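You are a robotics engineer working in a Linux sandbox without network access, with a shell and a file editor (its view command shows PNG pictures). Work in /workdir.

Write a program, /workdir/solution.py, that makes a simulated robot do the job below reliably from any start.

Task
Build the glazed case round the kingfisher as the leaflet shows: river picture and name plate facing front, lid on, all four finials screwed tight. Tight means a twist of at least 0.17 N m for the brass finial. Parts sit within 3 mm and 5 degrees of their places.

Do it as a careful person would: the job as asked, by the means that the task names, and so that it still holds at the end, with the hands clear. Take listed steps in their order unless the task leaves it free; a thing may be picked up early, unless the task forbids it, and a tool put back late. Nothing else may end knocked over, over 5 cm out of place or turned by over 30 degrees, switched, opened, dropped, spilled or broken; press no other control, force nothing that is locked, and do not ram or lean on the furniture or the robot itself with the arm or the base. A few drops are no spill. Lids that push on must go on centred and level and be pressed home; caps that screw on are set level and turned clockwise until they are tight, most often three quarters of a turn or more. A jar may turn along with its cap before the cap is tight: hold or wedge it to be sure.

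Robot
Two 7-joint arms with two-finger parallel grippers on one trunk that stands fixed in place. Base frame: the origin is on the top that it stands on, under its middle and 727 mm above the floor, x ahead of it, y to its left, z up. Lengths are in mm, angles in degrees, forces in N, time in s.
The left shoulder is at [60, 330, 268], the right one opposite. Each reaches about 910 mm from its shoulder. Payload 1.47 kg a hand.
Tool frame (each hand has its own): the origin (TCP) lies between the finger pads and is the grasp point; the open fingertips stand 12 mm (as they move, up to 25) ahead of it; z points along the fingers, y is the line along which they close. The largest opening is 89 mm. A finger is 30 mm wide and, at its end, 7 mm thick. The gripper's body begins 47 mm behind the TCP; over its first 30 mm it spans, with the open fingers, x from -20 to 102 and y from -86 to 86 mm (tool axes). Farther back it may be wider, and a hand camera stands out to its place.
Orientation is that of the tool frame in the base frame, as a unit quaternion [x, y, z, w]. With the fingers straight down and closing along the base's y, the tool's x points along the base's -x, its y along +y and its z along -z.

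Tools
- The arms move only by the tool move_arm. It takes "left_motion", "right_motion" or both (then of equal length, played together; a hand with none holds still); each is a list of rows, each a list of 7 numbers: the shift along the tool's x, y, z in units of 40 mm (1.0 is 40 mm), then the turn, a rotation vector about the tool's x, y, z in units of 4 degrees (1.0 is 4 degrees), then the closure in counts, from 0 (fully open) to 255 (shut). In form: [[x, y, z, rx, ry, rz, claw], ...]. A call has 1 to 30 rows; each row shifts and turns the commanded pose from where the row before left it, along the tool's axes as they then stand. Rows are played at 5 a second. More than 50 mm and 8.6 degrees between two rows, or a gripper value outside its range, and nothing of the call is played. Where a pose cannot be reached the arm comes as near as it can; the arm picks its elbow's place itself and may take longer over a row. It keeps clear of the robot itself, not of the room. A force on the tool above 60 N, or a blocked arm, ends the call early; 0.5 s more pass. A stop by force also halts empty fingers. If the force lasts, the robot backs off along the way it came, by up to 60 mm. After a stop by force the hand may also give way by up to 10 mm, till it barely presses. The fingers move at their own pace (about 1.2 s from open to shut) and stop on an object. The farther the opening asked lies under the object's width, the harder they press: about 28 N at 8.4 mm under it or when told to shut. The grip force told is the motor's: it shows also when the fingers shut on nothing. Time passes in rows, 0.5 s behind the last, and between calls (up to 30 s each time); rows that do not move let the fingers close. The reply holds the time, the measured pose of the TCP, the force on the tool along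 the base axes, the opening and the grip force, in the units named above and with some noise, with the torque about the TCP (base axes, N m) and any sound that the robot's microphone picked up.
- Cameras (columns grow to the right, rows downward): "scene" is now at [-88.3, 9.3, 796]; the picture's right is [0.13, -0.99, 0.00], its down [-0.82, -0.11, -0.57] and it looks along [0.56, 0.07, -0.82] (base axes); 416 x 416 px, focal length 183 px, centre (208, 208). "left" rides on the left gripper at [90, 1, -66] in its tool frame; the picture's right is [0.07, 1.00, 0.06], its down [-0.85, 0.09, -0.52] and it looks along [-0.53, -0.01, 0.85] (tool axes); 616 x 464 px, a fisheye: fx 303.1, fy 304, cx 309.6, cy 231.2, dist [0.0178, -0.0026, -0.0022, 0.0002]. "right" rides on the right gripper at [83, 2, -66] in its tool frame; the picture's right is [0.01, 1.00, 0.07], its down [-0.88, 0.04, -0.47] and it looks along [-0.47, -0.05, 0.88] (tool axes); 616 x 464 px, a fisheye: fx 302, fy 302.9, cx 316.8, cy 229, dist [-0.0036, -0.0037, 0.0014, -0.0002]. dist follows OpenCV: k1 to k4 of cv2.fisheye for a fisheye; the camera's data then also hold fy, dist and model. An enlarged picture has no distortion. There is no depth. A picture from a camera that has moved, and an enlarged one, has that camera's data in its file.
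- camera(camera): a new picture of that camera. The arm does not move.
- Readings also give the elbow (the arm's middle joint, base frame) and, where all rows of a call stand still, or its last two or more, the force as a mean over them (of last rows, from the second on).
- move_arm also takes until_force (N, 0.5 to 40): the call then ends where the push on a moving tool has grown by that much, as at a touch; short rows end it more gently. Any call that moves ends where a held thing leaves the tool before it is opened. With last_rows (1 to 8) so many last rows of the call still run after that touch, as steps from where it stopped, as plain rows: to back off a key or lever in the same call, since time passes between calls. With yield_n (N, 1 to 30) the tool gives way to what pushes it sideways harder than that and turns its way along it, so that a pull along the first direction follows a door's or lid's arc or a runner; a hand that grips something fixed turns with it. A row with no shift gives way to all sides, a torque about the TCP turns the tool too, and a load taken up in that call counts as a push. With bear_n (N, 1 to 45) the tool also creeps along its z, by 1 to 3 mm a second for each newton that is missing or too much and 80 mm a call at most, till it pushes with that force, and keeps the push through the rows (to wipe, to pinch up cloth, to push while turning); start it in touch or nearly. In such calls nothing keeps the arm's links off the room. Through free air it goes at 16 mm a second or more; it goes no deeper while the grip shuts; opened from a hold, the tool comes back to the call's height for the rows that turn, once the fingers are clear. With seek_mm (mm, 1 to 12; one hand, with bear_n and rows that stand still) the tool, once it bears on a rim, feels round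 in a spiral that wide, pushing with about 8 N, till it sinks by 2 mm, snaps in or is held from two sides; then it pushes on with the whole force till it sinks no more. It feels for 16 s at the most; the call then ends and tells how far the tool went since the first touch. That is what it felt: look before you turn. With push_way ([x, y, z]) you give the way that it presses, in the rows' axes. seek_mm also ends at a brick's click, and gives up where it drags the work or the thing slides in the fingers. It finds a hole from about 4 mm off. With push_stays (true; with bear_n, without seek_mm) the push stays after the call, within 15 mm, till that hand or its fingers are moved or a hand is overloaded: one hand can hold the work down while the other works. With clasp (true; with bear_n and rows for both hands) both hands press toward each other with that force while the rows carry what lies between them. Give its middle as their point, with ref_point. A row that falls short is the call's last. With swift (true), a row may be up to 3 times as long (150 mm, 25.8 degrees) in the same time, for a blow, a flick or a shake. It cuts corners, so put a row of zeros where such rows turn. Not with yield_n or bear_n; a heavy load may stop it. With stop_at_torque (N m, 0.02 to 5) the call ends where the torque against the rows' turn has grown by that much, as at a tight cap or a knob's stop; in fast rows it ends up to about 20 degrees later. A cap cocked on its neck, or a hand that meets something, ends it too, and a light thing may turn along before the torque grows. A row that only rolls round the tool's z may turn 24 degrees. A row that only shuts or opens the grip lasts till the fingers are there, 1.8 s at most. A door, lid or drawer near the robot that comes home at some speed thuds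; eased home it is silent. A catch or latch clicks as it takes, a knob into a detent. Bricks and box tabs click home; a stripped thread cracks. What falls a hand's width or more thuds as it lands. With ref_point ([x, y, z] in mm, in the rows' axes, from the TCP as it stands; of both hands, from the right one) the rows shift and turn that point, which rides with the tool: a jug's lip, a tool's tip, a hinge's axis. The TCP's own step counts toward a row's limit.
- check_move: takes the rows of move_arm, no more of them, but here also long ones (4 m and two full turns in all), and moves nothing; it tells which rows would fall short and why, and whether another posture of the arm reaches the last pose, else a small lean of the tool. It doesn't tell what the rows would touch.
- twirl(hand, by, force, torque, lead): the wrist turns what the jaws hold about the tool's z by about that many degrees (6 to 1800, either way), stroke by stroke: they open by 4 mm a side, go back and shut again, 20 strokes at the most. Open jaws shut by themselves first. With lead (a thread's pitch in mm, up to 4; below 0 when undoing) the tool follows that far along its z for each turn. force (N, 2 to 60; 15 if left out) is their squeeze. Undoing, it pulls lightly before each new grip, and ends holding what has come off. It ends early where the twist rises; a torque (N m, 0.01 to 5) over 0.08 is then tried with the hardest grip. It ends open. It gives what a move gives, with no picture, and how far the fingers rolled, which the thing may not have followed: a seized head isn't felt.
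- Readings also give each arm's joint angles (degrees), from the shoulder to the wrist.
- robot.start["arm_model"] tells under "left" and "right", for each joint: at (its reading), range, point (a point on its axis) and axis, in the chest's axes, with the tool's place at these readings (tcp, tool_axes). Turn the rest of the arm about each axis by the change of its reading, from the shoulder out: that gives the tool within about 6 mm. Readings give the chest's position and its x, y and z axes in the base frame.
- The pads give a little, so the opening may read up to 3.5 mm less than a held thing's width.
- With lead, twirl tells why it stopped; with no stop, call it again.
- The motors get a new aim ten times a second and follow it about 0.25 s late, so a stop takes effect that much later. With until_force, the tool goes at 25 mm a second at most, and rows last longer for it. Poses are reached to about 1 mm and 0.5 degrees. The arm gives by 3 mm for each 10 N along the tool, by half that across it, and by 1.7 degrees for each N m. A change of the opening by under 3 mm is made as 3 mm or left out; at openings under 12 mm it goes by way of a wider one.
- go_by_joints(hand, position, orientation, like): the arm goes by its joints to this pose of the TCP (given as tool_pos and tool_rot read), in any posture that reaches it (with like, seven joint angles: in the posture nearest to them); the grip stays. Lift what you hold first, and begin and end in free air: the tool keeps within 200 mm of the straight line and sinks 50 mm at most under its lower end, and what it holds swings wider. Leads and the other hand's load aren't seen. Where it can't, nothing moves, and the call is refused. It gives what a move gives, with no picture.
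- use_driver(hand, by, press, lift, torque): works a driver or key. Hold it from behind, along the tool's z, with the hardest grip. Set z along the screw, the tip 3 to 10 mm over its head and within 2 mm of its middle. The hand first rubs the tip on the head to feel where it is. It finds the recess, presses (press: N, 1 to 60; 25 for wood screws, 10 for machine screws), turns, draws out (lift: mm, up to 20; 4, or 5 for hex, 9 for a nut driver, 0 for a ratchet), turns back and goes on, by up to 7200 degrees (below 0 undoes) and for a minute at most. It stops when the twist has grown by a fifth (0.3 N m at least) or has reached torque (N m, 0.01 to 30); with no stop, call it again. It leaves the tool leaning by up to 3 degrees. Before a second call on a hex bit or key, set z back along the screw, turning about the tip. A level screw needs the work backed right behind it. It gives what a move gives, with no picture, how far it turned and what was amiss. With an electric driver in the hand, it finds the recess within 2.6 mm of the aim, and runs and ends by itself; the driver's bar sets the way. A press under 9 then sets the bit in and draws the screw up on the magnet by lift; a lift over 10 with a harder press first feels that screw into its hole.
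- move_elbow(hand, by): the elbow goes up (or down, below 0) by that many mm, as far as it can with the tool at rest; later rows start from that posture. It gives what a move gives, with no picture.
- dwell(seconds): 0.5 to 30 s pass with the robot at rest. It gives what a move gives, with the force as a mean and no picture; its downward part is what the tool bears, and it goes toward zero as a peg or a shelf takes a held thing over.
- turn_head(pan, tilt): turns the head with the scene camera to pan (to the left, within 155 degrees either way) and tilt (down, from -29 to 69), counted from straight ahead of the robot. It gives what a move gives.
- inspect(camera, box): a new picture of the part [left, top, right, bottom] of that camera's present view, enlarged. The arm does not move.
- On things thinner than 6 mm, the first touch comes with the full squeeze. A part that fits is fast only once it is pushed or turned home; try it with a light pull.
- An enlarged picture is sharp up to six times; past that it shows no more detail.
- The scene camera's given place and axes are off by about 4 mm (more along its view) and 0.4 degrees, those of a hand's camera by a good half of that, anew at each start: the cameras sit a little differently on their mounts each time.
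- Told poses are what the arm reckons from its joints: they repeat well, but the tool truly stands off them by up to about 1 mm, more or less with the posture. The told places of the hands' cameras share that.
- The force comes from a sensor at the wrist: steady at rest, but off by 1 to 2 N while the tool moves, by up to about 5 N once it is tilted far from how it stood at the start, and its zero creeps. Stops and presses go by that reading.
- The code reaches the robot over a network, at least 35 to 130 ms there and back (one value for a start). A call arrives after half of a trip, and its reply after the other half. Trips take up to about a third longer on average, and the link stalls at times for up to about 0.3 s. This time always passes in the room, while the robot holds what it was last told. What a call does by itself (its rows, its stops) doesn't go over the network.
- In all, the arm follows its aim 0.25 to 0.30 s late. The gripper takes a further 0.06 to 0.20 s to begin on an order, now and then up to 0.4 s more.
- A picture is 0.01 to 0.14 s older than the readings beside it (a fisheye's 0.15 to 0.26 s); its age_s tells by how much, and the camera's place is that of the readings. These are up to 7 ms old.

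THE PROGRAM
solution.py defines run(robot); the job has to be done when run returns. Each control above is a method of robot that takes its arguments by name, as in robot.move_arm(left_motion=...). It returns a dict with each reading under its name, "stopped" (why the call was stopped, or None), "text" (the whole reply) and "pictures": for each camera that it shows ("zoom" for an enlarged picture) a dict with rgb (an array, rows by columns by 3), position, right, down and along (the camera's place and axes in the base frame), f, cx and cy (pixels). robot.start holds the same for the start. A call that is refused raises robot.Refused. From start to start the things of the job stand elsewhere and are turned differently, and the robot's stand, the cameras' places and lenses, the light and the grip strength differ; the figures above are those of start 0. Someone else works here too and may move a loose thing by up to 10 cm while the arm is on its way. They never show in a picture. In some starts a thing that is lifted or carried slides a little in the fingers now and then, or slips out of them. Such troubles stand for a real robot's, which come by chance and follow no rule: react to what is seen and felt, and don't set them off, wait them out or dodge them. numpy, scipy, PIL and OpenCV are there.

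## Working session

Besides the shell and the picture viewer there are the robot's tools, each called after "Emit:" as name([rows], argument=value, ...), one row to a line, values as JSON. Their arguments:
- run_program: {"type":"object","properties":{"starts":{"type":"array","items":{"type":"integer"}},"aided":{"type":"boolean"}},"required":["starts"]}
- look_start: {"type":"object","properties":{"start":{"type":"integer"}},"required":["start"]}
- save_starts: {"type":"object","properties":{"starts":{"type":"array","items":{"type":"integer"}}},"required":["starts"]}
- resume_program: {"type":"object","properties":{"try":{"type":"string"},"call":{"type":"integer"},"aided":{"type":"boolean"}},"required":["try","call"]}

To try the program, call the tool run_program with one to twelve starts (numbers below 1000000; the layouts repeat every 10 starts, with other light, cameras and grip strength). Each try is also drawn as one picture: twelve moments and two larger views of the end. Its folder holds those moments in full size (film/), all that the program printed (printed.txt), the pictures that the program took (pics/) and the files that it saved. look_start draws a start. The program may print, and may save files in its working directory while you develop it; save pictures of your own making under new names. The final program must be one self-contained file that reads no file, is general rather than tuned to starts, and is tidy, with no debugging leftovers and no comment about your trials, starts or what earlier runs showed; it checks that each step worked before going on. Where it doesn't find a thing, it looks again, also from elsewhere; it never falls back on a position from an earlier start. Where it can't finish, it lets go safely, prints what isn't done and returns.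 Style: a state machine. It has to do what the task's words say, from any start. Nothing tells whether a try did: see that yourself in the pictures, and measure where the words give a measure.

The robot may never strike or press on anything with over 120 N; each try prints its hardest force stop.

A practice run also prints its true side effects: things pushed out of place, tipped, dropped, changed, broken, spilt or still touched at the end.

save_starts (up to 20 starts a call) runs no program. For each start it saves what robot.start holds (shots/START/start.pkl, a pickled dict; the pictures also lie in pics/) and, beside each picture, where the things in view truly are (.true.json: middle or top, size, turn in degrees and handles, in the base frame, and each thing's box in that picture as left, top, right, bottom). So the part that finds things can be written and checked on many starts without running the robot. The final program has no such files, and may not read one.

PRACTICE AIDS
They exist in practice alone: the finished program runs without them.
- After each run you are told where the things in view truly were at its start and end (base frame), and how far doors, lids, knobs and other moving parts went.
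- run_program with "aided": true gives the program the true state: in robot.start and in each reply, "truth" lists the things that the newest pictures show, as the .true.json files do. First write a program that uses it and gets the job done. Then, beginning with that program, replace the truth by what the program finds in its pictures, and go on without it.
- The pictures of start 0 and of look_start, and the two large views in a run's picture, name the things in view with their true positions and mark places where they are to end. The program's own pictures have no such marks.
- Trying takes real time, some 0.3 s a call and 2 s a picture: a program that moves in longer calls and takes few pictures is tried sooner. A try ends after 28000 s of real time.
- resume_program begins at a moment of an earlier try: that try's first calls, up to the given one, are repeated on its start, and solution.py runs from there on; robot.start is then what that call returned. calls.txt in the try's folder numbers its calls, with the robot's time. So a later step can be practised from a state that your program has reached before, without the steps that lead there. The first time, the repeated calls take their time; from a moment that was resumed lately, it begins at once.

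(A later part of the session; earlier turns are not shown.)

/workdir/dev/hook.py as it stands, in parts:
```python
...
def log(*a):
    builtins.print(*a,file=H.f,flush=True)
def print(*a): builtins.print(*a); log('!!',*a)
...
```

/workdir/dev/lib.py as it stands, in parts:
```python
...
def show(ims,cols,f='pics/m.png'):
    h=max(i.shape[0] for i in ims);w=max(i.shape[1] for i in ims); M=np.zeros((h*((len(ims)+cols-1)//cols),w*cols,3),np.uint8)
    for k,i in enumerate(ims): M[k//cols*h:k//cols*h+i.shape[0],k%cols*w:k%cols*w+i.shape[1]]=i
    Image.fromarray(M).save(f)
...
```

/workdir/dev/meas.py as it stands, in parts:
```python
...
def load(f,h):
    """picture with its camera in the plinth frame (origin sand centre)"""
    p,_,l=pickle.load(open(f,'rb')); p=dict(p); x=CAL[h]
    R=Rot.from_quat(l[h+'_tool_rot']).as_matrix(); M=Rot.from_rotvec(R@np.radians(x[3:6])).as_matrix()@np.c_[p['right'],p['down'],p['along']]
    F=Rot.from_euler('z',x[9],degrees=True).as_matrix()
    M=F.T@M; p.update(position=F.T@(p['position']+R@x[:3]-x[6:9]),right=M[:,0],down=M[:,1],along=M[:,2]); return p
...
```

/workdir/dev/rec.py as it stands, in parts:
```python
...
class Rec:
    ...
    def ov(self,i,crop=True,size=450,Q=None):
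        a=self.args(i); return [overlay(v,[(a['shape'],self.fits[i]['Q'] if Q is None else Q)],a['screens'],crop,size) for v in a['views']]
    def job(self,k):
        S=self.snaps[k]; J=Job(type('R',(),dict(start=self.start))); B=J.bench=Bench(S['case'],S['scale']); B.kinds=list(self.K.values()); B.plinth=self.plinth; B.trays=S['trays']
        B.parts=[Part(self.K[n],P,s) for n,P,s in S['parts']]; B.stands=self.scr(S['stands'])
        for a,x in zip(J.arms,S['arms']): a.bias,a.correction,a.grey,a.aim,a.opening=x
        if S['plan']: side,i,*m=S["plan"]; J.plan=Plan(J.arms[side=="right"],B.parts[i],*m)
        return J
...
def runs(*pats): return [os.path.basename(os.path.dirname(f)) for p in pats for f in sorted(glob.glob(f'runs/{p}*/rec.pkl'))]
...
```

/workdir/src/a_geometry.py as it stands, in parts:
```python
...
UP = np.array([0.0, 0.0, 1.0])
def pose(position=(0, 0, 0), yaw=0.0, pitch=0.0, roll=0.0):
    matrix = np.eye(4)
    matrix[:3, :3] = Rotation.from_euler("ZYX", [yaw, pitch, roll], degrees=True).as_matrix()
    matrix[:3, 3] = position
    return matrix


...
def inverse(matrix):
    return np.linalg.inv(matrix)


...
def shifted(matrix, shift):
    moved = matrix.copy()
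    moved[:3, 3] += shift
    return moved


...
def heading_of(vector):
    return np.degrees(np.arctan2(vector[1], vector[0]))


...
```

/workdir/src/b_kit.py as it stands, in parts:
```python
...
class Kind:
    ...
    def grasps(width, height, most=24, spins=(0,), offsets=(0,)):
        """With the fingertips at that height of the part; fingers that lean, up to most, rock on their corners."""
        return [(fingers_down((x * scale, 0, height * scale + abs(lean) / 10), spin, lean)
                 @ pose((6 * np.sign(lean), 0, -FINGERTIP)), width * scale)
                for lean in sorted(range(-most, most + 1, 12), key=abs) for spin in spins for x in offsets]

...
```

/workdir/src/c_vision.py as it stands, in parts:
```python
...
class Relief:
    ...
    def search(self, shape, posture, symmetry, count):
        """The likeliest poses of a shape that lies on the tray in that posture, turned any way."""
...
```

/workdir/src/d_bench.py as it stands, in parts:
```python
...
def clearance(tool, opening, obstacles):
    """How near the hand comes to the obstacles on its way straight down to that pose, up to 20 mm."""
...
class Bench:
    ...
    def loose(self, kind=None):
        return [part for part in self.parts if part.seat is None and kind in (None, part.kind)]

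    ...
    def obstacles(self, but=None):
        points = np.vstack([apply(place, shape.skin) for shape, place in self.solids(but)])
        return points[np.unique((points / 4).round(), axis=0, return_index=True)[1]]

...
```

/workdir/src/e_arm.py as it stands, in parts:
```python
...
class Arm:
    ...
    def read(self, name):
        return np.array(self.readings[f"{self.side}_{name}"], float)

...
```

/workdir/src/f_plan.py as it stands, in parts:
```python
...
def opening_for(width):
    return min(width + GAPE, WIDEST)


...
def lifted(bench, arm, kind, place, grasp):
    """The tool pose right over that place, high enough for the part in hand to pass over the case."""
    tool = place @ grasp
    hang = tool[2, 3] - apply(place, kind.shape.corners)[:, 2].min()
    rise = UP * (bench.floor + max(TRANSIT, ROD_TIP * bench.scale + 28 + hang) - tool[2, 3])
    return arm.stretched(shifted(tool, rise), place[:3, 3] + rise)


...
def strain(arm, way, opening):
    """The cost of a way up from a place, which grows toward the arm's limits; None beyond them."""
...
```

```bash
cd /workdir && cat dev/hook.py dev/rec.py dev/sum.py dev/ed.py; ls runs | tail -20; ls runs/022_start46
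```

```text
# ======== development harness
import pickle,time,traceback,builtins
np.set_printoptions(precision=1,suppress=True,linewidth=200)
class H: job=None; views=[]; fits=[]; t0=time.time(); calls=0; state=''; f=None; snaps=[]; truth={}
def log(*a):
    builtins.print(*a,file=H.f,flush=True)
def print(*a): builtins.print(*a); log('!!',*a)
def sname(sh):
    b=H.job.bench
    if b:
        if sh is b.plinth: return 'plinth'
        for k in b.kinds:
            if sh is k.shape: return k.name
            if sh is k.stand: return 'stand '+k.name
    return getattr(sh,'hand',None)
_hs=hand_shape
def hand_shape(o):
    s=_hs(o); s.hand=o; return s
_call=Arm.call
def call(self,control,**kw):
    H.calls+=1
    try: r=_call(self,control,**kw)
    finally:
        if control in('move_arm','twirl') or (control=='go_by_joints' and self.readings.get('stopped')):
            b=H.job.bench; T=self.tool; p=T[:3,3] if b is None else apply(inverse(b.case),T[:3,3])
            t=self.readings['text']; extra=' | '.join(l for l in t.split('\n') if l.startswith(('stopped','fingers rolled','sound','heard','note','twirl')))
            log('    #%d %s %s P'%(H.calls,self.side[0],control[:4]),p,'F',self.read('ft_force'),'w',self.width,kw.get('until_force',''),extra.replace('the force on the tool changed by as much as was asked; the commanded pose now lies on the row\'s line, as far along as the tool got','touch')[:260])
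        T=self.readings.get('truth')
        for t in (T['things'] if isinstance(T,dict) else T) or []:
            k=(t['name'],tuple(np.round(t['centre'])),t.get('tilt'))
            if k not in H.truth: H.truth[k]=(H.calls,t)
    return r
Arm.call=call
_look=Arm.look
_vi=View.__init__
def vi(self,picture,*a): H.pic=picture; _vi(self,picture,*a)
View.__init__=vi
def look(self,*a,**k):
    v=_look(self,*a,**k); p=H.pic; v.id=len(H.views)
    H.views.append(dict(jpg=cv2.imencode('.jpg',np.clip(np.round(p['rgb']),0,255).astype(np.uint8)[...,::-1],[1,96,cv2.IMWRITE_JPEG_SAMPLING_FACTOR,cv2.IMWRITE_JPEG_SAMPLING_FACTOR_444])[1],f=p['f'],cx=p['cx'],cy=p['cy'],camera=v.camera,grey=v.grey,source=v.source,screens=[(sname(s),P) for s,P in v.screens],call=H.calls,state=H.state,truth=self.readings.get('truth')))
    return v
Arm.look=look
_refine=refine
def refine(views,shape,place,spread,reach,screens=(),slack=.2,pivot=None):
    Q,q=_refine(views,shape,place,spread,reach,screens,slack,pivot); n=sname(shape)
    if H.mute: return Q,q
    return note(views,shape,place,spread,reach,screens,slack,pivot,Q,q)
H.mute=False
_gauge=Job.gauge
def gauge(self,views,doubt):
    p=self.plan; k=p.part.kind; P=p.part.place; H.mute=True
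    try: _gauge(self,views,doubt)
    finally:
        H.mute=False; S=self.bench.solids(p.part)
        note(views,k.shape,P,np.array([4*doubt,.8,4*doubt,*k.wobble])*(1,1,1,1,doubt,1),10*doubt,S,k.slack,p.arm.tool@pose(12*UP),p.part.place,_refine(views,k.shape,p.part.place,[.001]*6,1.9,S,k.slack)[1])
Job.gauge=gauge
def note(views,shape,place,spread,reach,screens,slack,pivot,Q,q):
    n=sname(shape)
    if n and H.state not in('survey','find_plinth'):
        H.fits.append(dict(views=[(v.id,v.camera) for v in views],name=n,place=place,spread=spread,reach=reach,screens=[(sname(s),P) for s,P in screens],slack=slack,pivot=pivot,Q=Q,q=q,state=H.state))
        F=pose(apply(place,shape.middle),heading_of(H.job.bench.case[:,0])) if pivot is None else pivot; D=inverse(F)@Q@inverse(place)@F
        log('  fit%d %s v%s q %.2f'%(len(H.fits)-1,n,[v.id for v in views],q),D[:3,3],turn_between(pose(),D))
    return Q,q
def wrap(name):
    f=getattr(Job,name)
    def g(self):
        H.state=name; p=self.plan
        log('%s %s #%d t %.0f real %.0f'%(name.upper(),p.part.kind.name if p and name!='choose' else '',H.calls,self.readings['time'],time.time()-H.t0))
        if self.bench and name in('choose','recover','screw','insert'):
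            b=self.bench; H.snaps.append(dict(state=name,call=H.calls,case=b.case,scale=b.scale,trays=b.trays,parts=[(q.kind.name,q.place,q.seat) for q in b.parts],stands=[(sname(s),P) for s,P in b.stands],
                arms=[(a.bias,a.correction,a.grey,a.aim,a.opening) for a in self.arms],plan=p and p.part in b.parts and (p.arm.side,b.parts.index(p.part),p.grasp,p.width,p.home,p.seat)))
        if name=='screw' and not SCREW: p.seat=shifted(p.seat,UP*p.part.kind.thread*.999); p.part.kind.seats[[length((s-p.seat)[:2,3])<1 for s in p.part.kind.seats].index(True)]=p.seat; return self.release
        r=f(self); p=self.plan
        if name=='find_plinth' and self.bench: log('  scale %.4f'%self.bench.scale,self.bench.case[:3,3],[a.bias for a in self.arms],[np.round(a.grey,2).tolist() for a in self.arms])
        if name=='survey': log('  ',[(q.kind.name[:3],*np.round(apply(inverse(self.bench.case),q.place[:3,3])).astype(int).tolist(),round(tilt_of(q.place))) for q in self.bench.loose()])
        if name=='choose' and r==self.approach: log('  plan',p.arm.side,p.part.kind.name,'lean %.0f'%(180-tilt_of(p.grasp)),'room %.1f %.1f'%tuple(max(0,clearance(P@q.grasp,q.opening,self.bench.obstacles(p.part))) for P,q in((p.home,p),(self.bench.case@(p.relay or p).seat,p.relay or p))),(p.relay or p).seat[:3,3],'RELAY' if p.relay else '')
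        if r in(self.release,self.screw) and name!='screw': log('  height %.1f'%self.height())
        return r
    g.__name__=name; setattr(Job,name,g)
for n in 'wake find_plinth survey choose approach pick lift hand_over carry align insert press screw release verify finish recover give_up'.split(): wrap(n)
def run(robot):
    H.f=open('log.txt','w'); H.views=[];H.fits=[];H.snaps=[];H.truth={};H.calls=0;H.t0=time.time()
    try:
        H.job=Job(robot); H.job.run()
    except Exception: print(traceback.format_exc()[-900:])
    finally:
        pickle.dump(dict(views=H.views,fits=H.fits,snaps=H.snaps,truth=list(H.truth.values()),scale=H.job.bench and H.job.bench.scale,start={k:v for k,v in robot.start.items()}),open('rec.pkl','wb'))
        print('sim %.0f real %.0f'%(H.job.readings['time'],time.time()-H.t0))
exec(open('dev/lib.py').read())
import re
class Rec:
    def __init__(self,name):
        self.dir=glob.glob(f'runs/{name}*')[0]; self.__dict__.update(pickle.load(open(glob.glob(f'runs/{name}*/rec.pkl')[0],'rb')))
        self.K={k.name:k for k in part_kinds(self.scale or .95)}; self.plinth=plinth_shape(self.scale or .95)
    def shape(self,n): return hand_shape(n) if not isinstance(n,str) else self.plinth if n=='plinth' else self.K[n[6:]].stand if n.startswith('stand') else self.K[n].shape
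    def scr(self,S): return [(self.shape(n),P) for n,P in S]
    def view(self,i,camera=None):
        r=self.views[i]; v=View(dict(r,rgb=cv2.imdecode(r['jpg'],1)[...,::-1]),r['camera'],self.scr(r['screens']),r['grey'],r['source']); v.id=i
        if camera is not None: v.move(camera@inverse(v.camera))
        return v
    def args(self,i):
        f=self.fits[i]; return dict(views=[self.view(*a) for a in f['views']],shape=self.shape(f['name']),place=f['place'],spread=f['spread'],reach=f['reach'],screens=self.scr(f['screens']),slack=f['slack'],pivot=f['pivot'])
    def ov(self,i,crop=True,size=450,Q=None):
        a=self.args(i); return [overlay(v,[(a['shape'],self.fits[i]['Q'] if Q is None else Q)],a['screens'],crop,size) for v in a['views']]
    def job(self,k):
        S=self.snaps[k]; J=Job(type('R',(),dict(start=self.start))); B=J.bench=Bench(S['case'],S['scale']); B.kinds=list(self.K.values()); B.plinth=self.plinth; B.trays=S['trays']
        B.parts=[Part(self.K[n],P,s) for n,P,s in S['parts']]; B.stands=self.scr(S['stands'])
        for a,x in zip(J.arms,S['arms']): a.bias,a.correction,a.grey,a.aim,a.opening=x
        if S['plan']: side,i,*m=S["plan"]; J.plan=Plan(J.arms[side=="right"],B.parts[i],*m)
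        return J
NAMES={'kingfisher name plate':'name plate','river pebble':'pebble','reed tuft':'reed tuft','kingfisher':'kingfisher','grooved pillar':'pillar','painted backdrop':'backdrop','wide pane':'wide pane','narrow pane':'narrow pane','case lid':'lid','brass finial':'finial'}
def runs(*pats): return [os.path.basename(os.path.dirname(f)) for p in pats for f in sorted(glob.glob(f'runs/{p}*/rec.pkl'))]
def bench_of(R):
    t=[t for c,t in R.truth if t['name']=='case plinth'][0]
    m=re.search(r'scale \S+ \[(.*?)\]',open(R.dir+'/log.txt').read())
    return Bench(pose([float(x) for x in m[1].split()],t['yaw']),R.scale)
def things(R,ids):
    T={(t['name'],tuple(t['centre'])):t for i in ids for t in R.views[i]['truth'] or []}; out=[]
    for t in T.values():
        if t['name'] in NAMES and all(length(np.subtract(t['centre'],u['centre']))>6 for u in out): out.append(dict(t,kind=NAMES[t['name']]))
    return out
def ids_of(R,state): return [i for i,v in enumerate(R.views) if v['state']==state]
import sys,re,glob
for name in sys.argv[1:]:
  for f in sorted(glob.glob(f'/workdir/runs/{name}*/log.txt')):
    print('==',f.split('/')[-2]); out=[];st=''
    for l in open(f):
        m=re.match(r'([A-Z_]+) ',l)
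        if m: st=m[1]; n=0
        if l.startswith('  plan'): m=re.match(r'  plan (.)\w+ (.*) lean (\d+) room (\d+)\S* (\d+)',l); out.append('%s %s%s r%s/%s'%(m[2][:6],m[1],m[3],m[4],m[5]))
        m=re.match(r'  fit\d+ (.*) v\[.*\] q (\S+) \[(.*)\] \[(.*)\]',l)
        if m and m[1]!='plinth' and out:
            d=[float(x) for x in (m[3]+' '+m[4]).split()]
            out[-1]+=' %s%s'%(st[:2].lower(),m[2][1:])+(str([round(x,1) for x in d]).replace(' ','') if max(map(abs,d))>2 else '')
        if st=='INSERT' and re.search(r'w \S+ 4 ',l): n+=1
        if l.startswith('  height'): out[-1]+=' n%d h%s'%(n,l.split()[1])
        if l.startswith('!!') and out: out[-1]+=' '+l.strip()[:60]
    print('\n'.join(out))
import glob
def sub(old,new,n=1):
    hits=[f for f in sorted(glob.glob('/workdir/src/*.py'))+['/workdir/dev/hook.py'] if old in open(f).read()]
    assert len(hits)==1,(hits,old)
    s=open(hits[0]).read(); assert s.count(old)==n,(s.count(old),old)
    open(hits[0],'w').write(s.replace(old,new))
def method(name,new,indent=4):
    """replace a def (to the next line of the same or lower indent)"""
    import re
    pat=re.compile(r'^%sdef %s\(.*?\n(?=\n+ {0,%d}\S|\n*\Z)'%(' '*indent,name,indent),re.S|re.M)
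    hits=[f for f in sorted(glob.glob('/workdir/src/*.py')) if pat.search(open(f).read())]
    assert len(hits)==1,(hits,name)
    s=open(hits[0]).read(); assert len(pat.findall(s))==1,name
    open(hits[0],'w').write(pat.sub(lambda m:new.lstrip('\n'),s))
018_start41
018_start42
018_start49
019_start43
019_start45
019_start46
019_start52
020_start42
021_start46
021_start52
021_start57
021_start58
022_start42
022_start43
022_start46
022_start52
022_start58
022_start60
022_start61
022_start7
calls.txt
film
film.png
log.txt
pics
printed.txt
rec.pkl
solution.py
```

```bash
cd /workdir && for s in 46 7; do echo == $s; awk '/APPROACH kingfisher/{f=1} f' runs/022_start$s/log.txt | head -45 | cut -c1-200; done; cat dev/lib.py
```

```text
== 46
APPROACH kingfisher #271 t 289 real 476
    #273 l move P [ 46.2  19.2 289.4] F [ 0.4 -0.1 -0.2] w 41.9  
  fit42 kingfisher v[55] q 0.79 [-0.  -0.6 -0. ] [-0.  -0.   0.1]
    #277 l move P [183.  -66.3 159.1] F [0.2 0.2 0.4] w 41.9  
  fit43 kingfisher v[56] q 0.86 [-0.2  0.   0. ] [0.  0.  0.2]
    #280 l move P [183.4 -66.  158.3] F [ 0.6 -0.1  0.2] w 41.9  
PICK kingfisher #280 t 301 real 487
    #281 l move P [182.1 -66.2  84.3] F [ 0.3 -0.1  0.5] w 41.9 6 
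    #282 l move P [182.2 -65.9  84.5] F [ 0.3 -0.2  0.4] w 30.4  
LIFT kingfisher #282 t 306 real 492
    #283 l move P [182.5 -65.7 109.5] F [ 0.2  0.1 -0.6] w 30.7  
    #284 l move P [182.4 -66.  132.1] F [0.4 0.1 0. ] w 30.4  
    #285 l move P [182.3  36.  131.5] F [ 0.7 -0.1 -0.5] w 30.4  
CARRY kingfisher #285 t 310 real 498
    #286 l move P [182.3  36.4 289.2] F [ 0.4  0.2 -0.2] w 30.4  
ALIGN kingfisher #289 t 316 real 507
  fit44 plinth v[57, 58, 59] q 0.68 [-0.  -0.8  0.6] [0.1 0.  0. ]
  fit45 plinth v[57] q 0.62 [-0.2 -0.2 -0.2] [ 0.1 -0.  -0. ]
  fit46 plinth v[58, 59] q 0.80 [0.3 0.3 0.4] [ 0.  0. -0.]
  fit47 kingfisher v[57, 58, 59] q 0.09 [0. 0. 0.] [ 0. -0.  0.]
!! align: the kingfisher cannot be made out in the hand
RECOVER kingfisher #294 t 319 real 513
CARRY kingfisher #294 t 319 real 513
ALIGN kingfisher #296 t 322 real 516
  fit48 plinth v[60, 61, 62] q 0.69 [ 0.1 -0.1  0.5] [ 0.1 -0.  -0. ]
  fit49 plinth v[60] q 0.62 [-0.1 -0.1 -0.1] [ 0.1 -0.  -0. ]
  fit50 plinth v[61, 62] q 0.79 [0.2 0.1 0.5] [ 0.  0. -0.]
  fit51 kingfisher v[60, 61, 62] q 0.09 [-0. -0.  0.] [ 0. -0.  0.]
!! align: the kingfisher cannot be made out in the hand
RECOVER kingfisher #301 t 324 real 522
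CARRY kingfisher #301 t 324 real 522
ALIGN kingfisher #303 t 327 real 525
  fit52 plinth v[63, 64, 65] q 0.69 [-0.  -0.1  0.5] [ 0.1 -0.  -0. ]
  fit53 plinth v[63] q 0.61 [-0.1 -0.2 -0.1] [ 0.1 -0.  -0. ]
  fit54 plinth v[64, 65] q 0.79 [0.1 0.1 0.5] [ 0.  0. -0.]
  fit55 kingfisher v[63, 64, 65] q 0.09 [-0. -0.  0.] [ 0. -0.  0.]
!! align: the kingfisher cannot be made out in the hand
RECOVER kingfisher #308 t 329 real 531
CARRY kingfisher #308 t 329 real 531
ALIGN kingfisher #310 t 332 real 534
  fit56 plinth v[66, 67, 68] q 0.70 [-0.  -0.1  0.6] [ 0.1 -0.   0. ]
  fit57 plinth v[66] q 0.62 [-0.1 -0.2  0.1] [ 0.1 -0.  -0. ]
  fit58 plinth v[67, 68] q 0.80 [0.2 0.1 0.4] [ 0.  0. -0.]
  fit59 kingfisher v[66, 67, 68] q 0.09 [-0. -0.  0.] [ 0. -0.  0.]
!! align: the kingfisher cannot be made out in the hand
== 7
APPROACH kingfisher #278 t 315 real 490
    #280 l move P [ 45.2  19.2 290.2] F [-1.5 -1.7 -0.5] w 42.5  
  fit42 kingfisher v[55] q 0.87 [ 0.2 -0.1 -0. ] [ 0.  -0.   0.5]
    #284 l move P [182.3 -65.8 158.7] F [-0.5 -0.4 -0.3] w 42.5  
  fit43 kingfisher v[56] q 0.93 [-0.1  0.1 -0. ] [ 0.   0.  -0.1]
    #287 l move P [182.2 -65.9 158.6] F [-0.5 -0.5 -0.5] w 42.5  
PICK kingfisher #287 t 329 real 501
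    #288 l move P [182.4 -66.   84.7] F [-0.4 -0.2 -0.1] w 42.5 6 
    #289 l move P [182.5 -66.1  84.8] F [-0.5 -0.1 -0.2] w 42.5  
    #290 l move P [182.2 -64.4  84.5] F [-0.5 -0.2 -0.3] w 42.5  
    #291 l move P [181.5 -65.3  84.9] F [-0.5 -0.4 -0.5] w 42.5  
    #292 l move P [182.9 -65.5  84.8] F [-0.6 -0.1 -0.5] w 42.5  
    #293 l move P [182.8 -65.5  84.8] F [-0.7  0.1 -0.2] w 30.0  
LIFT kingfisher #293 t 337 real 509
    #294 l move P [182.6 -65.  109.7] F [-0.5 -0.3 -1.1] w 30.5  
    #295 l move P [182.2 -65.8 132.9] F [-0.5 -0.2 -0.9] w 30.0  
    #296 l move P [182.6  36.3 131.2] F [-0.7 -0.2 -0.8] w 30.0  
CARRY kingfisher #296 t 341 real 518
    #297 l move P [182.4  36.5 289.3] F [-0.3 -0.1 -1.6] w 30.0  
ALIGN kingfisher #300 t 348 real 526
  fit44 plinth v[57, 58, 59] q 0.78 [-0.  -0.4  0.2] [ 0.1  0.1 -0. ]
  fit45 plinth v[57] q 0.77 [-0.   0.1 -0. ] [-0.   0.1  0.1]
  fit46 plinth v[58, 59] q 0.83 [ 0.3 -0.1  0.2] [0.1 0.2 0. ]
  fit47 kingfisher v[57, 58, 59] q 0.19 [0. 0. 0.] [-0. -0. -0.]
!! align: the kingfisher cannot be made out in the hand
RECOVER kingfisher #305 t 351 real 532
CARRY kingfisher #305 t 351 real 532
ALIGN kingfisher #307 t 354 real 536
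  fit48 plinth v[60, 61, 62] q 0.72 [ 0.1 -0.3  0.4] [ 0.1  0.1 -0. ]
  fit49 plinth v[60] q 0.76 [-0.3  0.2  0.2] [-0.   0.1  0.1]
  fit50 plinth v[61, 62] q 0.84 [ 0.5 -0.2  0.3] [0.1 0.1 0. ]
  fit51 kingfisher v[60, 61, 62] q 0.18 [0. 0. 0.] [-0. -0. -0.]
!! align: the kingfisher cannot be made out in the hand
RECOVER kingfisher #312 t 357 real 541
CARRY kingfisher #312 t 357 real 541
ALIGN kingfisher #314 t 359 real 544
  fit52 plinth v[63, 64, 65] q 0.72 [ 0.2 -0.2  0.4] [0.1 0.1 0. ]
  fit53 plinth v[63] q 0.77 [-0.3  0.2  0.2] [-0.   0.1  0.1]
  fit54 plinth v[64, 65] q 0.83 [ 0.5 -0.2  0.3] [0.1 0.1 0. ]
  fit55 kingfisher v[63, 64, 65] q 0.20 [0. 0. 0.] [-0. -0. -0.]
!! align: the kingfisher cannot be made out in the hand
RECOVER kingfisher #319 t 362 real 550
CARRY kingfisher #319 t 362 real 550
ALIGN kingfisher #321 t 365 real 552
  fit56 plinth v[66, 67, 68] q 0.71 [ 0.2 -0.2  0.4] [ 0.1  0.1 -0. ]
import sys,pickle,glob,time,os
import numpy as np, cv2
from PIL import Image
np.set_printoptions(precision=2,suppress=True,linewidth=170)
for f in sorted(glob.glob('/workdir/src/[a-y]_*.py')): exec(compile(open(f).read(),f,'exec'))
def overlay(v,items,screens=(),crop=None,size=500):
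    im=np.clip(v.image*255,0,255).astype(np.uint8); P=[]
    for shape,place in items:
        t=Track(v,shape,place,1.5,screens)
        if len(t.points): P.append((t.pixels,t.normals,(t.weights*np.exp(-.5*(t.offsets/np.hypot(.2,.6/t.zoom)[:,None])**2)).max(1)))
    o=np.zeros(2);w=N=len(im)
    if crop and P:
        A=np.vstack([p[0] for p in P]); w=int(min(N,(A.max(0)-A.min(0)).max()*1.15+20)); o=np.clip((A.max(0)+A.min(0))/2-w/2,0,N-w).astype(int)
    o=o.astype(int);k=size/w; im=cv2.resize(im[o[1]:o[1]+w,o[0]:o[0]+w],(size,size),interpolation=cv2.INTER_CUBIC if k>1 else cv2.INTER_AREA)
    for px,n,g in P:
        for p,q in zip(px,g): cv2.circle(im,tuple(int(round(c*16)) for c in (p-o+.5)*k-.5),12,(0,255,0) if q>.3 else (255,0,255),-1,cv2.LINE_AA,4)
    return im
def show(ims,cols,f='pics/m.png'):
    h=max(i.shape[0] for i in ims);w=max(i.shape[1] for i in ims); M=np.zeros((h*((len(ims)+cols-1)//cols),w*cols,3),np.uint8)
    for k,i in enumerate(ims): M[k//cols*h:k//cols*h+i.shape[0],k%cols*w:k%cols*w+i.shape[1]]=i
    Image.fromarray(M).save(f)
CAL=pickle.load(open('/workdir/dev/cal7.pkl','rb'))
def old(f,h,cal=True):
    """exploration picture as a View in design units, plinth frame, z=0 on the tray"""
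    p,_,l=pickle.load(open(f,'rb')); x=CAL[h]
    T=np.eye(4);T[:3,:3]=Rotation.from_quat(l[h+'_tool_rot']).as_matrix();T[:3,3]=l[h+'_tool_pos']
    C=np.eye(4);C[:3,:3]=np.c_[p['right'],p['down'],p['along']];C[:3,3]=p['position']
    if not cal: return View(p,C)
    C[:3,:3]=Rotation.from_rotvec(T[:3,:3]@np.radians(x[3:6])).as_matrix()@C[:3,:3]; C[:3,3]+=T[:3,:3]@x[:3]
    K=inverse(pose(x[6:9],x[9])); C=K@C;T=K@T
    for M in(C,T): M[:3,3]=M[:3,3]/.928+UP*38
    return View(p,C)
```

```bash
cd /workdir && cat > /tmp/a.py <<'E'
exec(open('dev/rec.py').read())
ims=[]
for n in('022_start46','022_start7'):
    R=Rec(n)
    for c,t in R.truth:
        if t['name']=='kingfisher': print(c,{k:v for k,v in t.items() if k not in('name','box')})
    ims+=R.ov(47,crop=False,size=480)
show(ims,3)
E
python /tmp/a.py | cut -c1-200
```

```text
1 {'centre': [612.0, 55.0, 64.0], 'size': [73.0, 31.0, 116.0], 'yaw': 39.0, 'tilt': 0, 'foot_top_z': [6.0, 122.0]}
283 {'centre': [616.0, 58.0, 82.0], 'size': [73.0, 31.0, 116.0], 'yaw': 39.0, 'tilt': 25, 'foot_top_z': [13.0, 150.0]}
284 {'centre': [617.0, 58.0, 103.0], 'size': [73.0, 31.0, 116.0], 'yaw': 39.0, 'tilt': 29, 'foot_top_z': [35.0, 172.0]}
285 {'centre': [552.0, 137.0, 103.0], 'size': [73.0, 31.0, 116.0], 'yaw': 39.0, 'tilt': 29, 'foot_top_z': [34.0, 171.0]}
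286 {'centre': [552.0, 137.0, 261.0], 'size': [73.0, 31.0, 116.0], 'yaw': 39.0, 'tilt': 29, 'foot_top_z': [192.0, 329.0]}
287 {'centre': [441.0, 0.0, 261.0], 'size': [73.0, 31.0, 116.0], 'yaw': 38.0, 'tilt': 29, 'foot_top_z': [193.0, 330.0]}
295 {'centre': [440.0, -1.0, 261.0], 'size': [73.0, 31.0, 116.0], 'yaw': 38.0, 'tilt': 29, 'foot_top_z': [193.0, 330.0]}
296 {'centre': [441.0, -1.0, 261.0], 'size': [73.0, 31.0, 116.0], 'yaw': 38.0, 'tilt': 29, 'foot_top_z': [193.0, 330.0]}
332 {'centre': [617.0, 59.0, 261.0], 'size': [73.0, 31.0, 116.0], 'yaw': 39.0, 'tilt': 29, 'foot_top_z': [192.0, 329.0]}
333 {'centre': [617.0, 58.0, 87.0], 'size': [73.0, 31.0, 116.0], 'yaw': 38.0, 'tilt': 29, 'foot_top_z': [18.0, 155.0]}
334 {'centre': [617.0, 58.0, 57.0], 'size': [73.0, 31.0, 116.0], 'yaw': 38.0, 'tilt': 29, 'foot_top_z': [-11.0, 126.0]}
335 {'centre': [623.0, 66.0, 22.0], 'size': [73.0, 31.0, 116.0], 'yaw': 100.0, 'tilt': 75, 'foot_top_z': [-26.0, 69.0]}
1 {'centre': [608.0, 108.0, 65.0], 'size': [73.0, 31.0, 116.0], 'yaw': 44.0, 'tilt': 0, 'foot_top_z': [8.0, 123.0]}
293 {'centre': [609.0, 108.0, 65.0], 'size': [73.0, 31.0, 116.0], 'yaw': 44.0, 'tilt': 0, 'foot_top_z': [8.0, 123.0]}
294 {'centre': [612.0, 112.0, 81.0], 'size': [73.0, 31.0, 116.0], 'yaw': 43.0, 'tilt': 31, 'foot_top_z': [13.0, 150.0]}
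295 {'centre': [613.0, 111.0, 104.0], 'size': [73.0, 31.0, 116.0], 'yaw': 43.0, 'tilt': 31, 'foot_top_z': [36.0, 173.0]}
296 {'centre': [542.0, 185.0, 103.0], 'size': [73.0, 31.0, 116.0], 'yaw': 43.0, 'tilt': 31, 'foot_top_z': [34.0, 171.0]}
297 {'centre': [541.0, 185.0, 261.0], 'size': [73.0, 31.0, 116.0], 'yaw': 43.0, 'tilt': 31, 'foot_top_z': [192.0, 329.0]}
298 {'centre': [442.0, 38.0, 261.0], 'size': [73.0, 31.0, 116.0], 'yaw': 43.0, 'tilt': 31, 'foot_top_z': [193.0, 330.0]}
299 {'centre': [442.0, 38.0, 262.0], 'size': [73.0, 31.0, 116.0], 'yaw': 43.0, 'tilt': 31, 'foot_top_z': [193.0, 330.0]}
306 {'centre': [442.0, 37.0, 261.0], 'size': [73.0, 31.0, 116.0], 'yaw': 43.0, 'tilt': 31, 'foot_top_z': [193.0, 330.0]}
343 {'centre': [611.0, 111.0, 262.0], 'size': [73.0, 31.0, 116.0], 'yaw': 43.0, 'tilt': 31, 'foot_top_z': [193.0, 330.0]}
344 {'centre': [612.0, 112.0, 87.0], 'size': [73.0, 31.0, 116.0], 'yaw': 43.0, 'tilt': 31, 'foot_top_z': [19.0, 156.0]}
345 {'centre': [612.0, 111.0, 58.0], 'size': [73.0, 31.0, 116.0], 'yaw': 43.0, 'tilt': 31, 'foot_top_z': [-10.0, 127.0]}
346 {'centre': [619.0, 121.0, 20.0], 'size': [73.0, 31.0, 116.0], 'yaw': 97.0, 'tilt': 69, 'foot_top_z': [-37.0, 77.0]}
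```

View /workdir/pics/m.png

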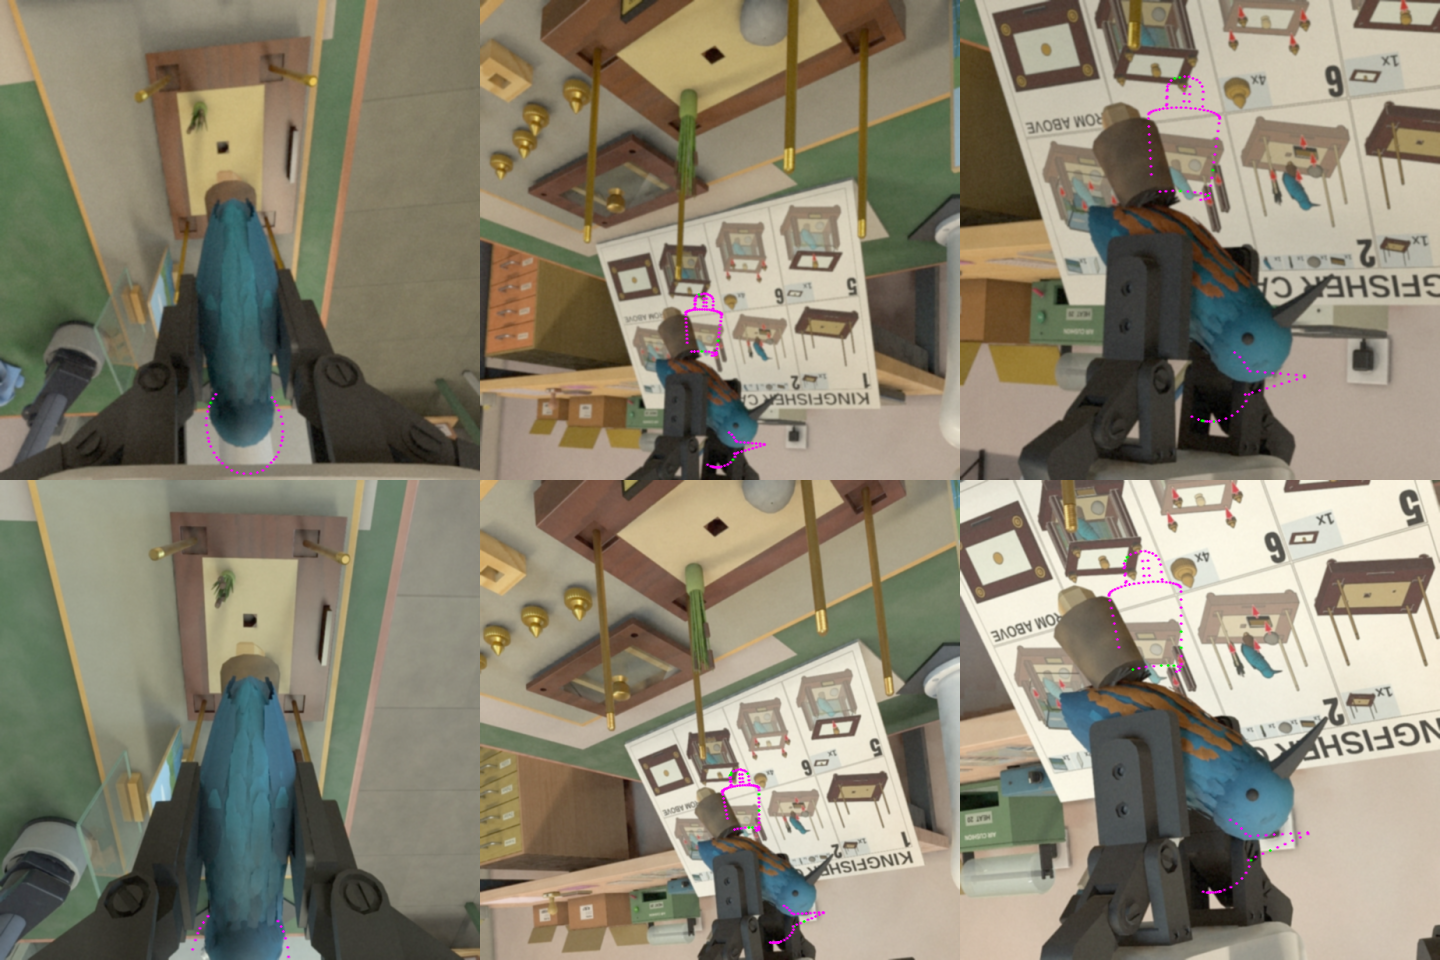

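```bash
cd /workdir && grep -n -A6 'bird = \|kind("kingfisher' /tmp/src_019/b_kit.py | cut -c1-170; cat > /tmp/a.py <<'E'
exec(open('dev/rec.py').read())
for n in runs('01','02'):
    try: D=pickle.load(open(f'runs/{n}/rec.pkl','rb'))
    except Exception as e: print(n,e); continue
    T=[(c,t) for c,t in D.get('truth',[]) if t['name']=='kingfisher']
    L=open(f'runs/{n}/log.txt').read()
    m=re.search(r'PICK kingfisher.*?\n((?:    #.*\n|LIFT.*\n)+)',L)
    w=re.findall(r' w (\S+)',m[1]) if m else []
    m2=re.search(r'ALIGN kingfisher(?:.*\n)+?.*kingfisher v.* q (.*)\n',L)
    print(n,'%.3f'%(D.get('scale') or 0),max([t['tilt'] for c,t in T],default=-1),w[-4:],m2 and m2[1])
E
python /tmp/a.py | cut -c1-200
```

```text
66:    bird = shape(lathe((13.2, 0), (11, 29.5)), box(6.2, 6.2, -14, 0), egg((-16.5, 0, 98.8), (15.2, 12.5, 13.3)), beak,
67-                 blurs=[egg((0, 0, 57), (19, 16, 42), -22)])
68-    groove = [box(2.1, 2.1, 0, 131, (8.9, 0)), box(2.1, 3.5, 134.995, 135, (8.9, 0))]
69-    grooves = [apply(pose(yaw=90 * k), cut) for k in range(4) for cut in groove]
70-    pillar = shape(np.r_[box(11, 11, 1, 134), box(10, 10, 0, 135)], cuts=[lathe((3.8, 0), (3.8, 135))] + grooves)
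71-    lid = shape(box(100, 67, 0, 6.7), lathe((11.9, 16.5), (11.9, 27.5), (9, 31), (0, 33)),
72-                cuts=[box(70, 41, 0, 6.7)] + [lathe((4, 0), (4, 6.7), at=rod) for rod in RODS])
--
83:        kind("kingfisher", bird, 360, [(12, 0, SAND)], 17.6, 14, tints=dict(body=(-0.55, 0.2)), slack=0.5,
84-             stand=shape(box(20, 20, 0, 17.6)), grasps=grasps(32.3, 48, 12, (0, 180), (-3,)), wobble=(1, 4, 4)),
85-        kind("pillar", pillar, 90, [(*rod, 33.4) for rod in RODS], 0, ROD_TIP - 33.4,
86-             tints=dict(body=(0.21, -0.08)), grasps=grasps(22, 100)),
87-        pane("backdrop", 77.3, [(0, 52, WOOD)], front=(-0.2, 0.17), back=(0.12, -0.2), top=(0.06, -0.11)),
88-        pane("wide pane", 77.3, [(0, -52, WOOD)]),
89-        pane("narrow pane", 44.3, [(85, 0, WOOD, 90), (-85, 0, WOOD, 90)]),Traceback (most recent call last):
  File "/tmp/a.py", line 5, in <module>
    T=[(c,t) for c,t in D.get('truth',[]) if t['name']=='kingfisher']
                        ^^^^^
AttributeError: 'list' object has no attribute 'get'
```

```bash
cd /workdir && sed -i 's/    T=\[(c,t) for c,t in D.get/    if not isinstance(D,dict): continue\n    T=[(c,t) for c,t in D.get/' /tmp/a.py && sed -i "s/    L=open(f'runs\/{n}\/log.txt').read()/    L=open(f'runs\/{n}\/log.txt').read() if os.path.exists(f'runs\/{n}\/log.txt') else ''/" /tmp/a.py && python /tmp/a.py | cut -c1-200
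```

```text
012_start30 0.931 0 [] None
012_start31 0.955 0 [] None
012_start32 0.929 0 [] None
012_start39 0.930 0 [] None
018_start40 0.931 1 ['42.2', '42.2', '30.4', '30.4'] 0.64 [-0.8 -0.6 -0.9] [ 1.1  1.4 -2.2]
018_start41 0.957 2 ['43.3', '43.3', '31.2', '31.2'] 0.63 [ 1.4 -0.  -1. ] [-0.1 -1.7 -3. ]
018_start42 0.931 0 [] None
018_start49 0.929 2 ['41.6', '30.4', '30.4'] 0.66 [-0.7  0.1  0.1] [-0.9  1.5  1.2]
019_start43 0.957 1 ['43.2', '31.4', '31.4'] 0.63 [ 0.7 -0.6 -0.5] [ 0.9  1.4 -1.4]
019_start45 0.927 1 ['41.7', '30.0', '30.0'] 0.61 [-0.3 -0.2 -0.4] [ 0.1  0.7 -2.7]
019_start46 0.928 0 [] None
019_start52 0.931 5 ['42.6', '42.6', '30.4', '30.4'] 0.67 [ 1.1 -0.5 -1.1] [ 0.7  1.4 -1.3]
021_start46 0.928 120 ['41.9', '30.4', '30.4'] None
021_start52 0.931 96 ['41.4', '41.4', '30.4', '30.4'] None
021_start57 0.926 76 ['42.0', '30.0', '30.0'] None
021_start58 0.922 96 ['41.6', '30.1', '30.1'] None
022_start42 0.931 3 ['30.3', '30.3', '30.0', '30.0'] 0.70 [ 1.4  0.9 -1.3] [-1.   1.3  0.1]
022_start43 0.957 1 ['31.4', '31.4', '31.4', '31.4'] 0.68 [-0.3  0.6  0.4] [-0.2 -0.   0. ]
022_start46 0.928 75 ['30.4', '30.7', '30.4', '30.4'] 0.09 [0. 0. 0.] [ 0. -0.  0.]
022_start52 0.932 1 ['30.4', '30.4', '30.4', '30.4'] 0.70 [ 0.5  0.6 -0.3] [ 0.  -0.1  0.1]
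022_start58 0.922 1 ['30.1', '30.1', '30.1', '30.1'] 0.70 [ 0.7  0.5 -0.4] [ 0.4  0.2 -0.1]
022_start60 0.932 1 ['30.5', '30.5', '30.5', '30.5'] 0.67 [ 0.1  0.7 -0.8] [0.6 0.3 0.1]
022_start61 0.954 1 ['31.2', '31.2', '31.2', '31.2'] 0.71 [0.1 0.4 0.4] [0.6 0.3 0. ]
022_start7 0.926 69 ['30.0', '30.5', '30.0', '30.0'] 0.19 [0. 0. 0.] [-0. -0. -0.]
```

```bash
cd /workdir && cat > /tmp/a.py <<'E'
exec(open('dev/rec.py').read())
for n in runs('022','019_start45','018_start49'):
    R=Rec(n)
    ks=[k for k,S in enumerate(R.snaps) if S['state']=='choose' and sum(p[2] is not None for p in S['parts'])==3]
    try: J=R.job(ks[0])
    except Exception as e: print(n,e); continue
    B=J.bench; K=R.K['kingfisher']; part=B.loose(K)[0]; cloud=B.obstacles(part); seat=B.case@K.seats[0]
    print(n,'yaw %.0f'%heading_of(B.case[:,0]),B.case[:2,3])
    for g,w in K.grasps[:2]:
      for nm,P in(('seat',seat),('home',part.place)):
        out=[]
        for a in(-24,-12,0,12,18,24,30,36):
            piv=pose(np.array([3.5,0,53])*B.scale); G=piv@pose(pitch=a)@inverse(piv)@g; T=P@G
            out.append('%4.1f%s'%(clearance(T,opening_for(w),cloud),''.join(A.side[0] if strain(A,[T,shifted(T,40*UP),lifted(B,A,K,P,G)],opening_for(w)) is not None else '-' for A in J.arms)))
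        print('   spin %4.0f'%heading_of(g[:,0]),nm,*out)
E
python /tmp/a.py | cut -c1-200; grep -A4 "^LIFT" runs/022_start4[23]/log.txt | grep -o "LIFT [a-z]*\| w [0-9.]*" | tr '\n' ' ' | sed 's/LIFT/\n/g'
```

```text
022_start42 yaw 53 [528.25   1.57]
   spin    0 seat  4.4lr 20.0lr 20.0lr 12.1lr  6.3lr -3.1lr -5.1l- -8.5l-
   spin    0 home -4.5lr 19.3l- 20.0l- 20.0l- 20.0l- 20.0-- 20.0-- 20.0--
   spin  180 seat  4.4lr 20.0lr 20.0l- 12.1l-  6.3l- -3.1l- -5.1l- -8.5l-
   spin  180 home -1.4lr -1.4l- -1.1l- 11.5l- 19.1l- 20.0-- 20.0-- 20.0--
022_start43 yaw 39 [451.2  26.3]
   spin    0 seat  4.8lr 20.0lr 20.0lr 12.7lr  6.4lr -3.2lr -4.1lr -7.1l-
   spin    0 home -0.4lr 20.0lr 20.0l- 20.0l- 20.0l- 20.0l- 20.0l- 20.0--
   spin  180 seat  4.8l- 20.0l- 20.0l- 12.7l-  6.4l- -3.2l- -4.1l- -7.1l-
   spin  180 home -1.6l- -1.4l-  1.7l- 15.0l- 20.0l- 20.0l- 20.0l- 20.0--
022_start46 yaw 39 [437.45  -2.9 ]
   spin    0 seat  4.4lr 20.0lr 20.0lr 12.4lr  6.7lr -3.4lr -5.4lr -8.3lr
   spin    0 home -4.4lr 18.8lr 20.0lr 20.0l- 20.0l- 20.0l- 20.0l- 20.0l-
   spin  180 seat  4.4l- 20.0l- 20.0l- 12.4l-  6.7l- -3.4l- -5.4l- -8.3l-
   spin  180 home -1.0l- -0.7l- -0.4l- 11.1l- 19.1l- 20.0l- 20.0l- 20.0l-
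022_start52 yaw 54 [529.6   0.8]
   spin    0 seat  4.4lr 20.0lr 19.8lr 11.7lr  6.3lr -3.1lr -4.4l- -8.5l-
   spin    0 home -4.5lr 19.9l- 20.0l- 20.0l- 20.0l- 20.0-- 20.0-- 20.0--
   spin  180 seat  4.4lr 20.0lr 19.8l- 11.7l-  6.3l- -3.1l- -4.4l- -8.5l-
   spin  180 home -1.4lr -1.4l- -0.9l- 11.9l- 19.7l- 20.0-- 20.0-- 20.0--
022_start58 yaw 47 [460.94  12.57]
   spin    0 seat  4.4lr 20.0lr 20.0lr 12.1lr  6.7lr -3.0lr -5.5lr -8.4l-
   spin    0 home -4.6lr 20.0lr 20.0l- 20.0l- 20.0l- 20.0l- 20.0l- 20.0l-
   spin  180 seat  4.4l- 20.0l- 20.0l- 12.1l-  6.7l- -3.0l- -5.5l- -8.4l-
   spin  180 home -10.7l- -10.7l- -1.8l- 12.6l- 20.0l- 20.0l- 20.0l- 20.0l-
022_start60 yaw 58 [518.35  34.97]
   spin    0 seat  4.4lr 20.0lr 20.0lr 12.6lr  6.3lr -3.1l- -5.1l- -8.5l-
   spin    0 home -4.6lr 19.6l- 20.0l- 20.0l- 20.0l- 20.0l- 20.0l- 20.0l-
   spin  180 seat  4.4lr 20.0lr 20.0l- 12.6l-  6.3l- -3.1l- -5.1l- -8.5l-
   spin  180 home -0.4lr -0.4l- -0.2l- 11.7l- 19.2l- 20.0l- 20.0l- 20.0l-
022_start61 yaw 37 [446.18   1.28]
   spin    0 seat  4.7lr 20.0lr 20.0lr 12.4lr  6.4lr -3.2lr -4.2lr -7.4lr
   spin    0 home -2.1lr 20.0lr 20.0lr 20.0l- 20.0l- 20.0l- 20.0-- 20.0--
   spin  180 seat  4.7l- 20.0l- 20.0l- 12.4l-  6.4l- -3.2l- -4.2l- -7.4l-
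   spin  180 home -1.0l- -0.8l-  1.7l- 14.2l- 20.0l- 20.0l- 20.0-- 20.0--
022_start7 yaw 44 [439.45  34.58]
   spin    0 seat  4.4lr 20.0lr 19.6lr 12.2lr  6.4lr -3.4lr -5.3lr -8.4l-
   spin    0 home -5.5lr 19.5lr 20.0l- 20.0l- 20.0l- 20.0l- 20.0l- 20.0l-
   spin  180 seat  4.4l- 20.0l- 19.6l- 12.2l-  6.4l- -3.4l- -5.3l- -8.4l-
   spin  180 home -1.5l- -1.3l- -1.1l- 11.7l- 18.8l- 20.0l- 20.0l- 20.0l-
019_start45 yaw 46 [430.68  54.1 ]
   spin    0 seat  4.4lr 20.0lr 20.0lr 12.7lr  6.3lr -3.0lr -5.4lr -8.5l-
   spin    0 home -4.0lr 20.0lr 20.0l- 20.0l- 20.0l- 20.0l- 20.0l- 20.0l-
   spin  180 seat  4.4l- 20.0l- 20.0l- 12.7l-  6.3l- -3.0l- -5.4l- -8.5l-
   spin  180 home -4.4l- -4.4l- -1.8l- 12.3l- 19.9l- 20.0l- 20.0l- 20.0l-
018_start49 yaw 77 [530.85 125.46]
   spin    0 seat  4.4lr 20.0lr 20.0lr 12.7l-  6.7l- -3.4l- -5.3l- -8.3l-
   spin    0 home -4.2l- 20.0l- 20.0l- 20.0l- 20.0l- 20.0l- 20.0l- 20.0l-
   spin  180 seat  4.4lr 20.0lr 20.0lr 12.7l-  6.7l- -3.4l- -5.3l- -8.3l-
   spin  180 home -2.9l- -2.9l- -1.1l- 12.2l- 19.5l- 20.0l- 20.0l- 20.0l-

 name  w 4.8  w 4.8 
 pebble  w 33.3  w 33.3  w 33.3 
 reed  w 13.5  w 13.5  w 13.5 
 kingfisher  w 30.3  w 30.0  w 30.0 
 pillar  w 20.4  w 20.4 
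 pillar  w 20.4  w 20.4 
 pillar  w 20.4  w 20.4 
 pillar  w 20.4  w 20.4 
 backdrop  w 2.7  w 2.7 
 wide  w 2.7  w 2.7 
 narrow  w 2.7  w 2.7 
 narrow  w 2.7  w 2.7 
 lid  w 22.5  w 0.0 
 lid  w 22.5  w 22.5 
 finial  w 24.0  w 24.0 
 finial  w 24.0  w 24.0 
 finial  w 23.7  w 23.7 
 finial  w 24.0  w 24.0 
 name  w 53.8  w 53.8 
 pebble  w 33.3  w 33.3  w 33.3 
 reed  w 14.7  w 14.7  w 14.7 
 kingfisher  w 31.4  w 31.4  w 31.4 
 pillar  w 21.1  w 21.1 
 pillar  w 21.1  w 21.1 
 pillar  w 21.1  w 21.1 
 pillar  w 21.1  w 21.1 
 backdrop  w 2.9  w 2.9 
 wide  w 2.9  w 2.9 
 narrow  w 2.9  w 2.9 
 narrow  w 2.9  w 2.9 
 lid  w 22.7  w 22.7 
 finial  w 23.7  w 23.7 
 finial  w 25.0  w 25.0 
 finial  w 25.0  w 25.0 
 finial  w 23.7  w 23.7 
```

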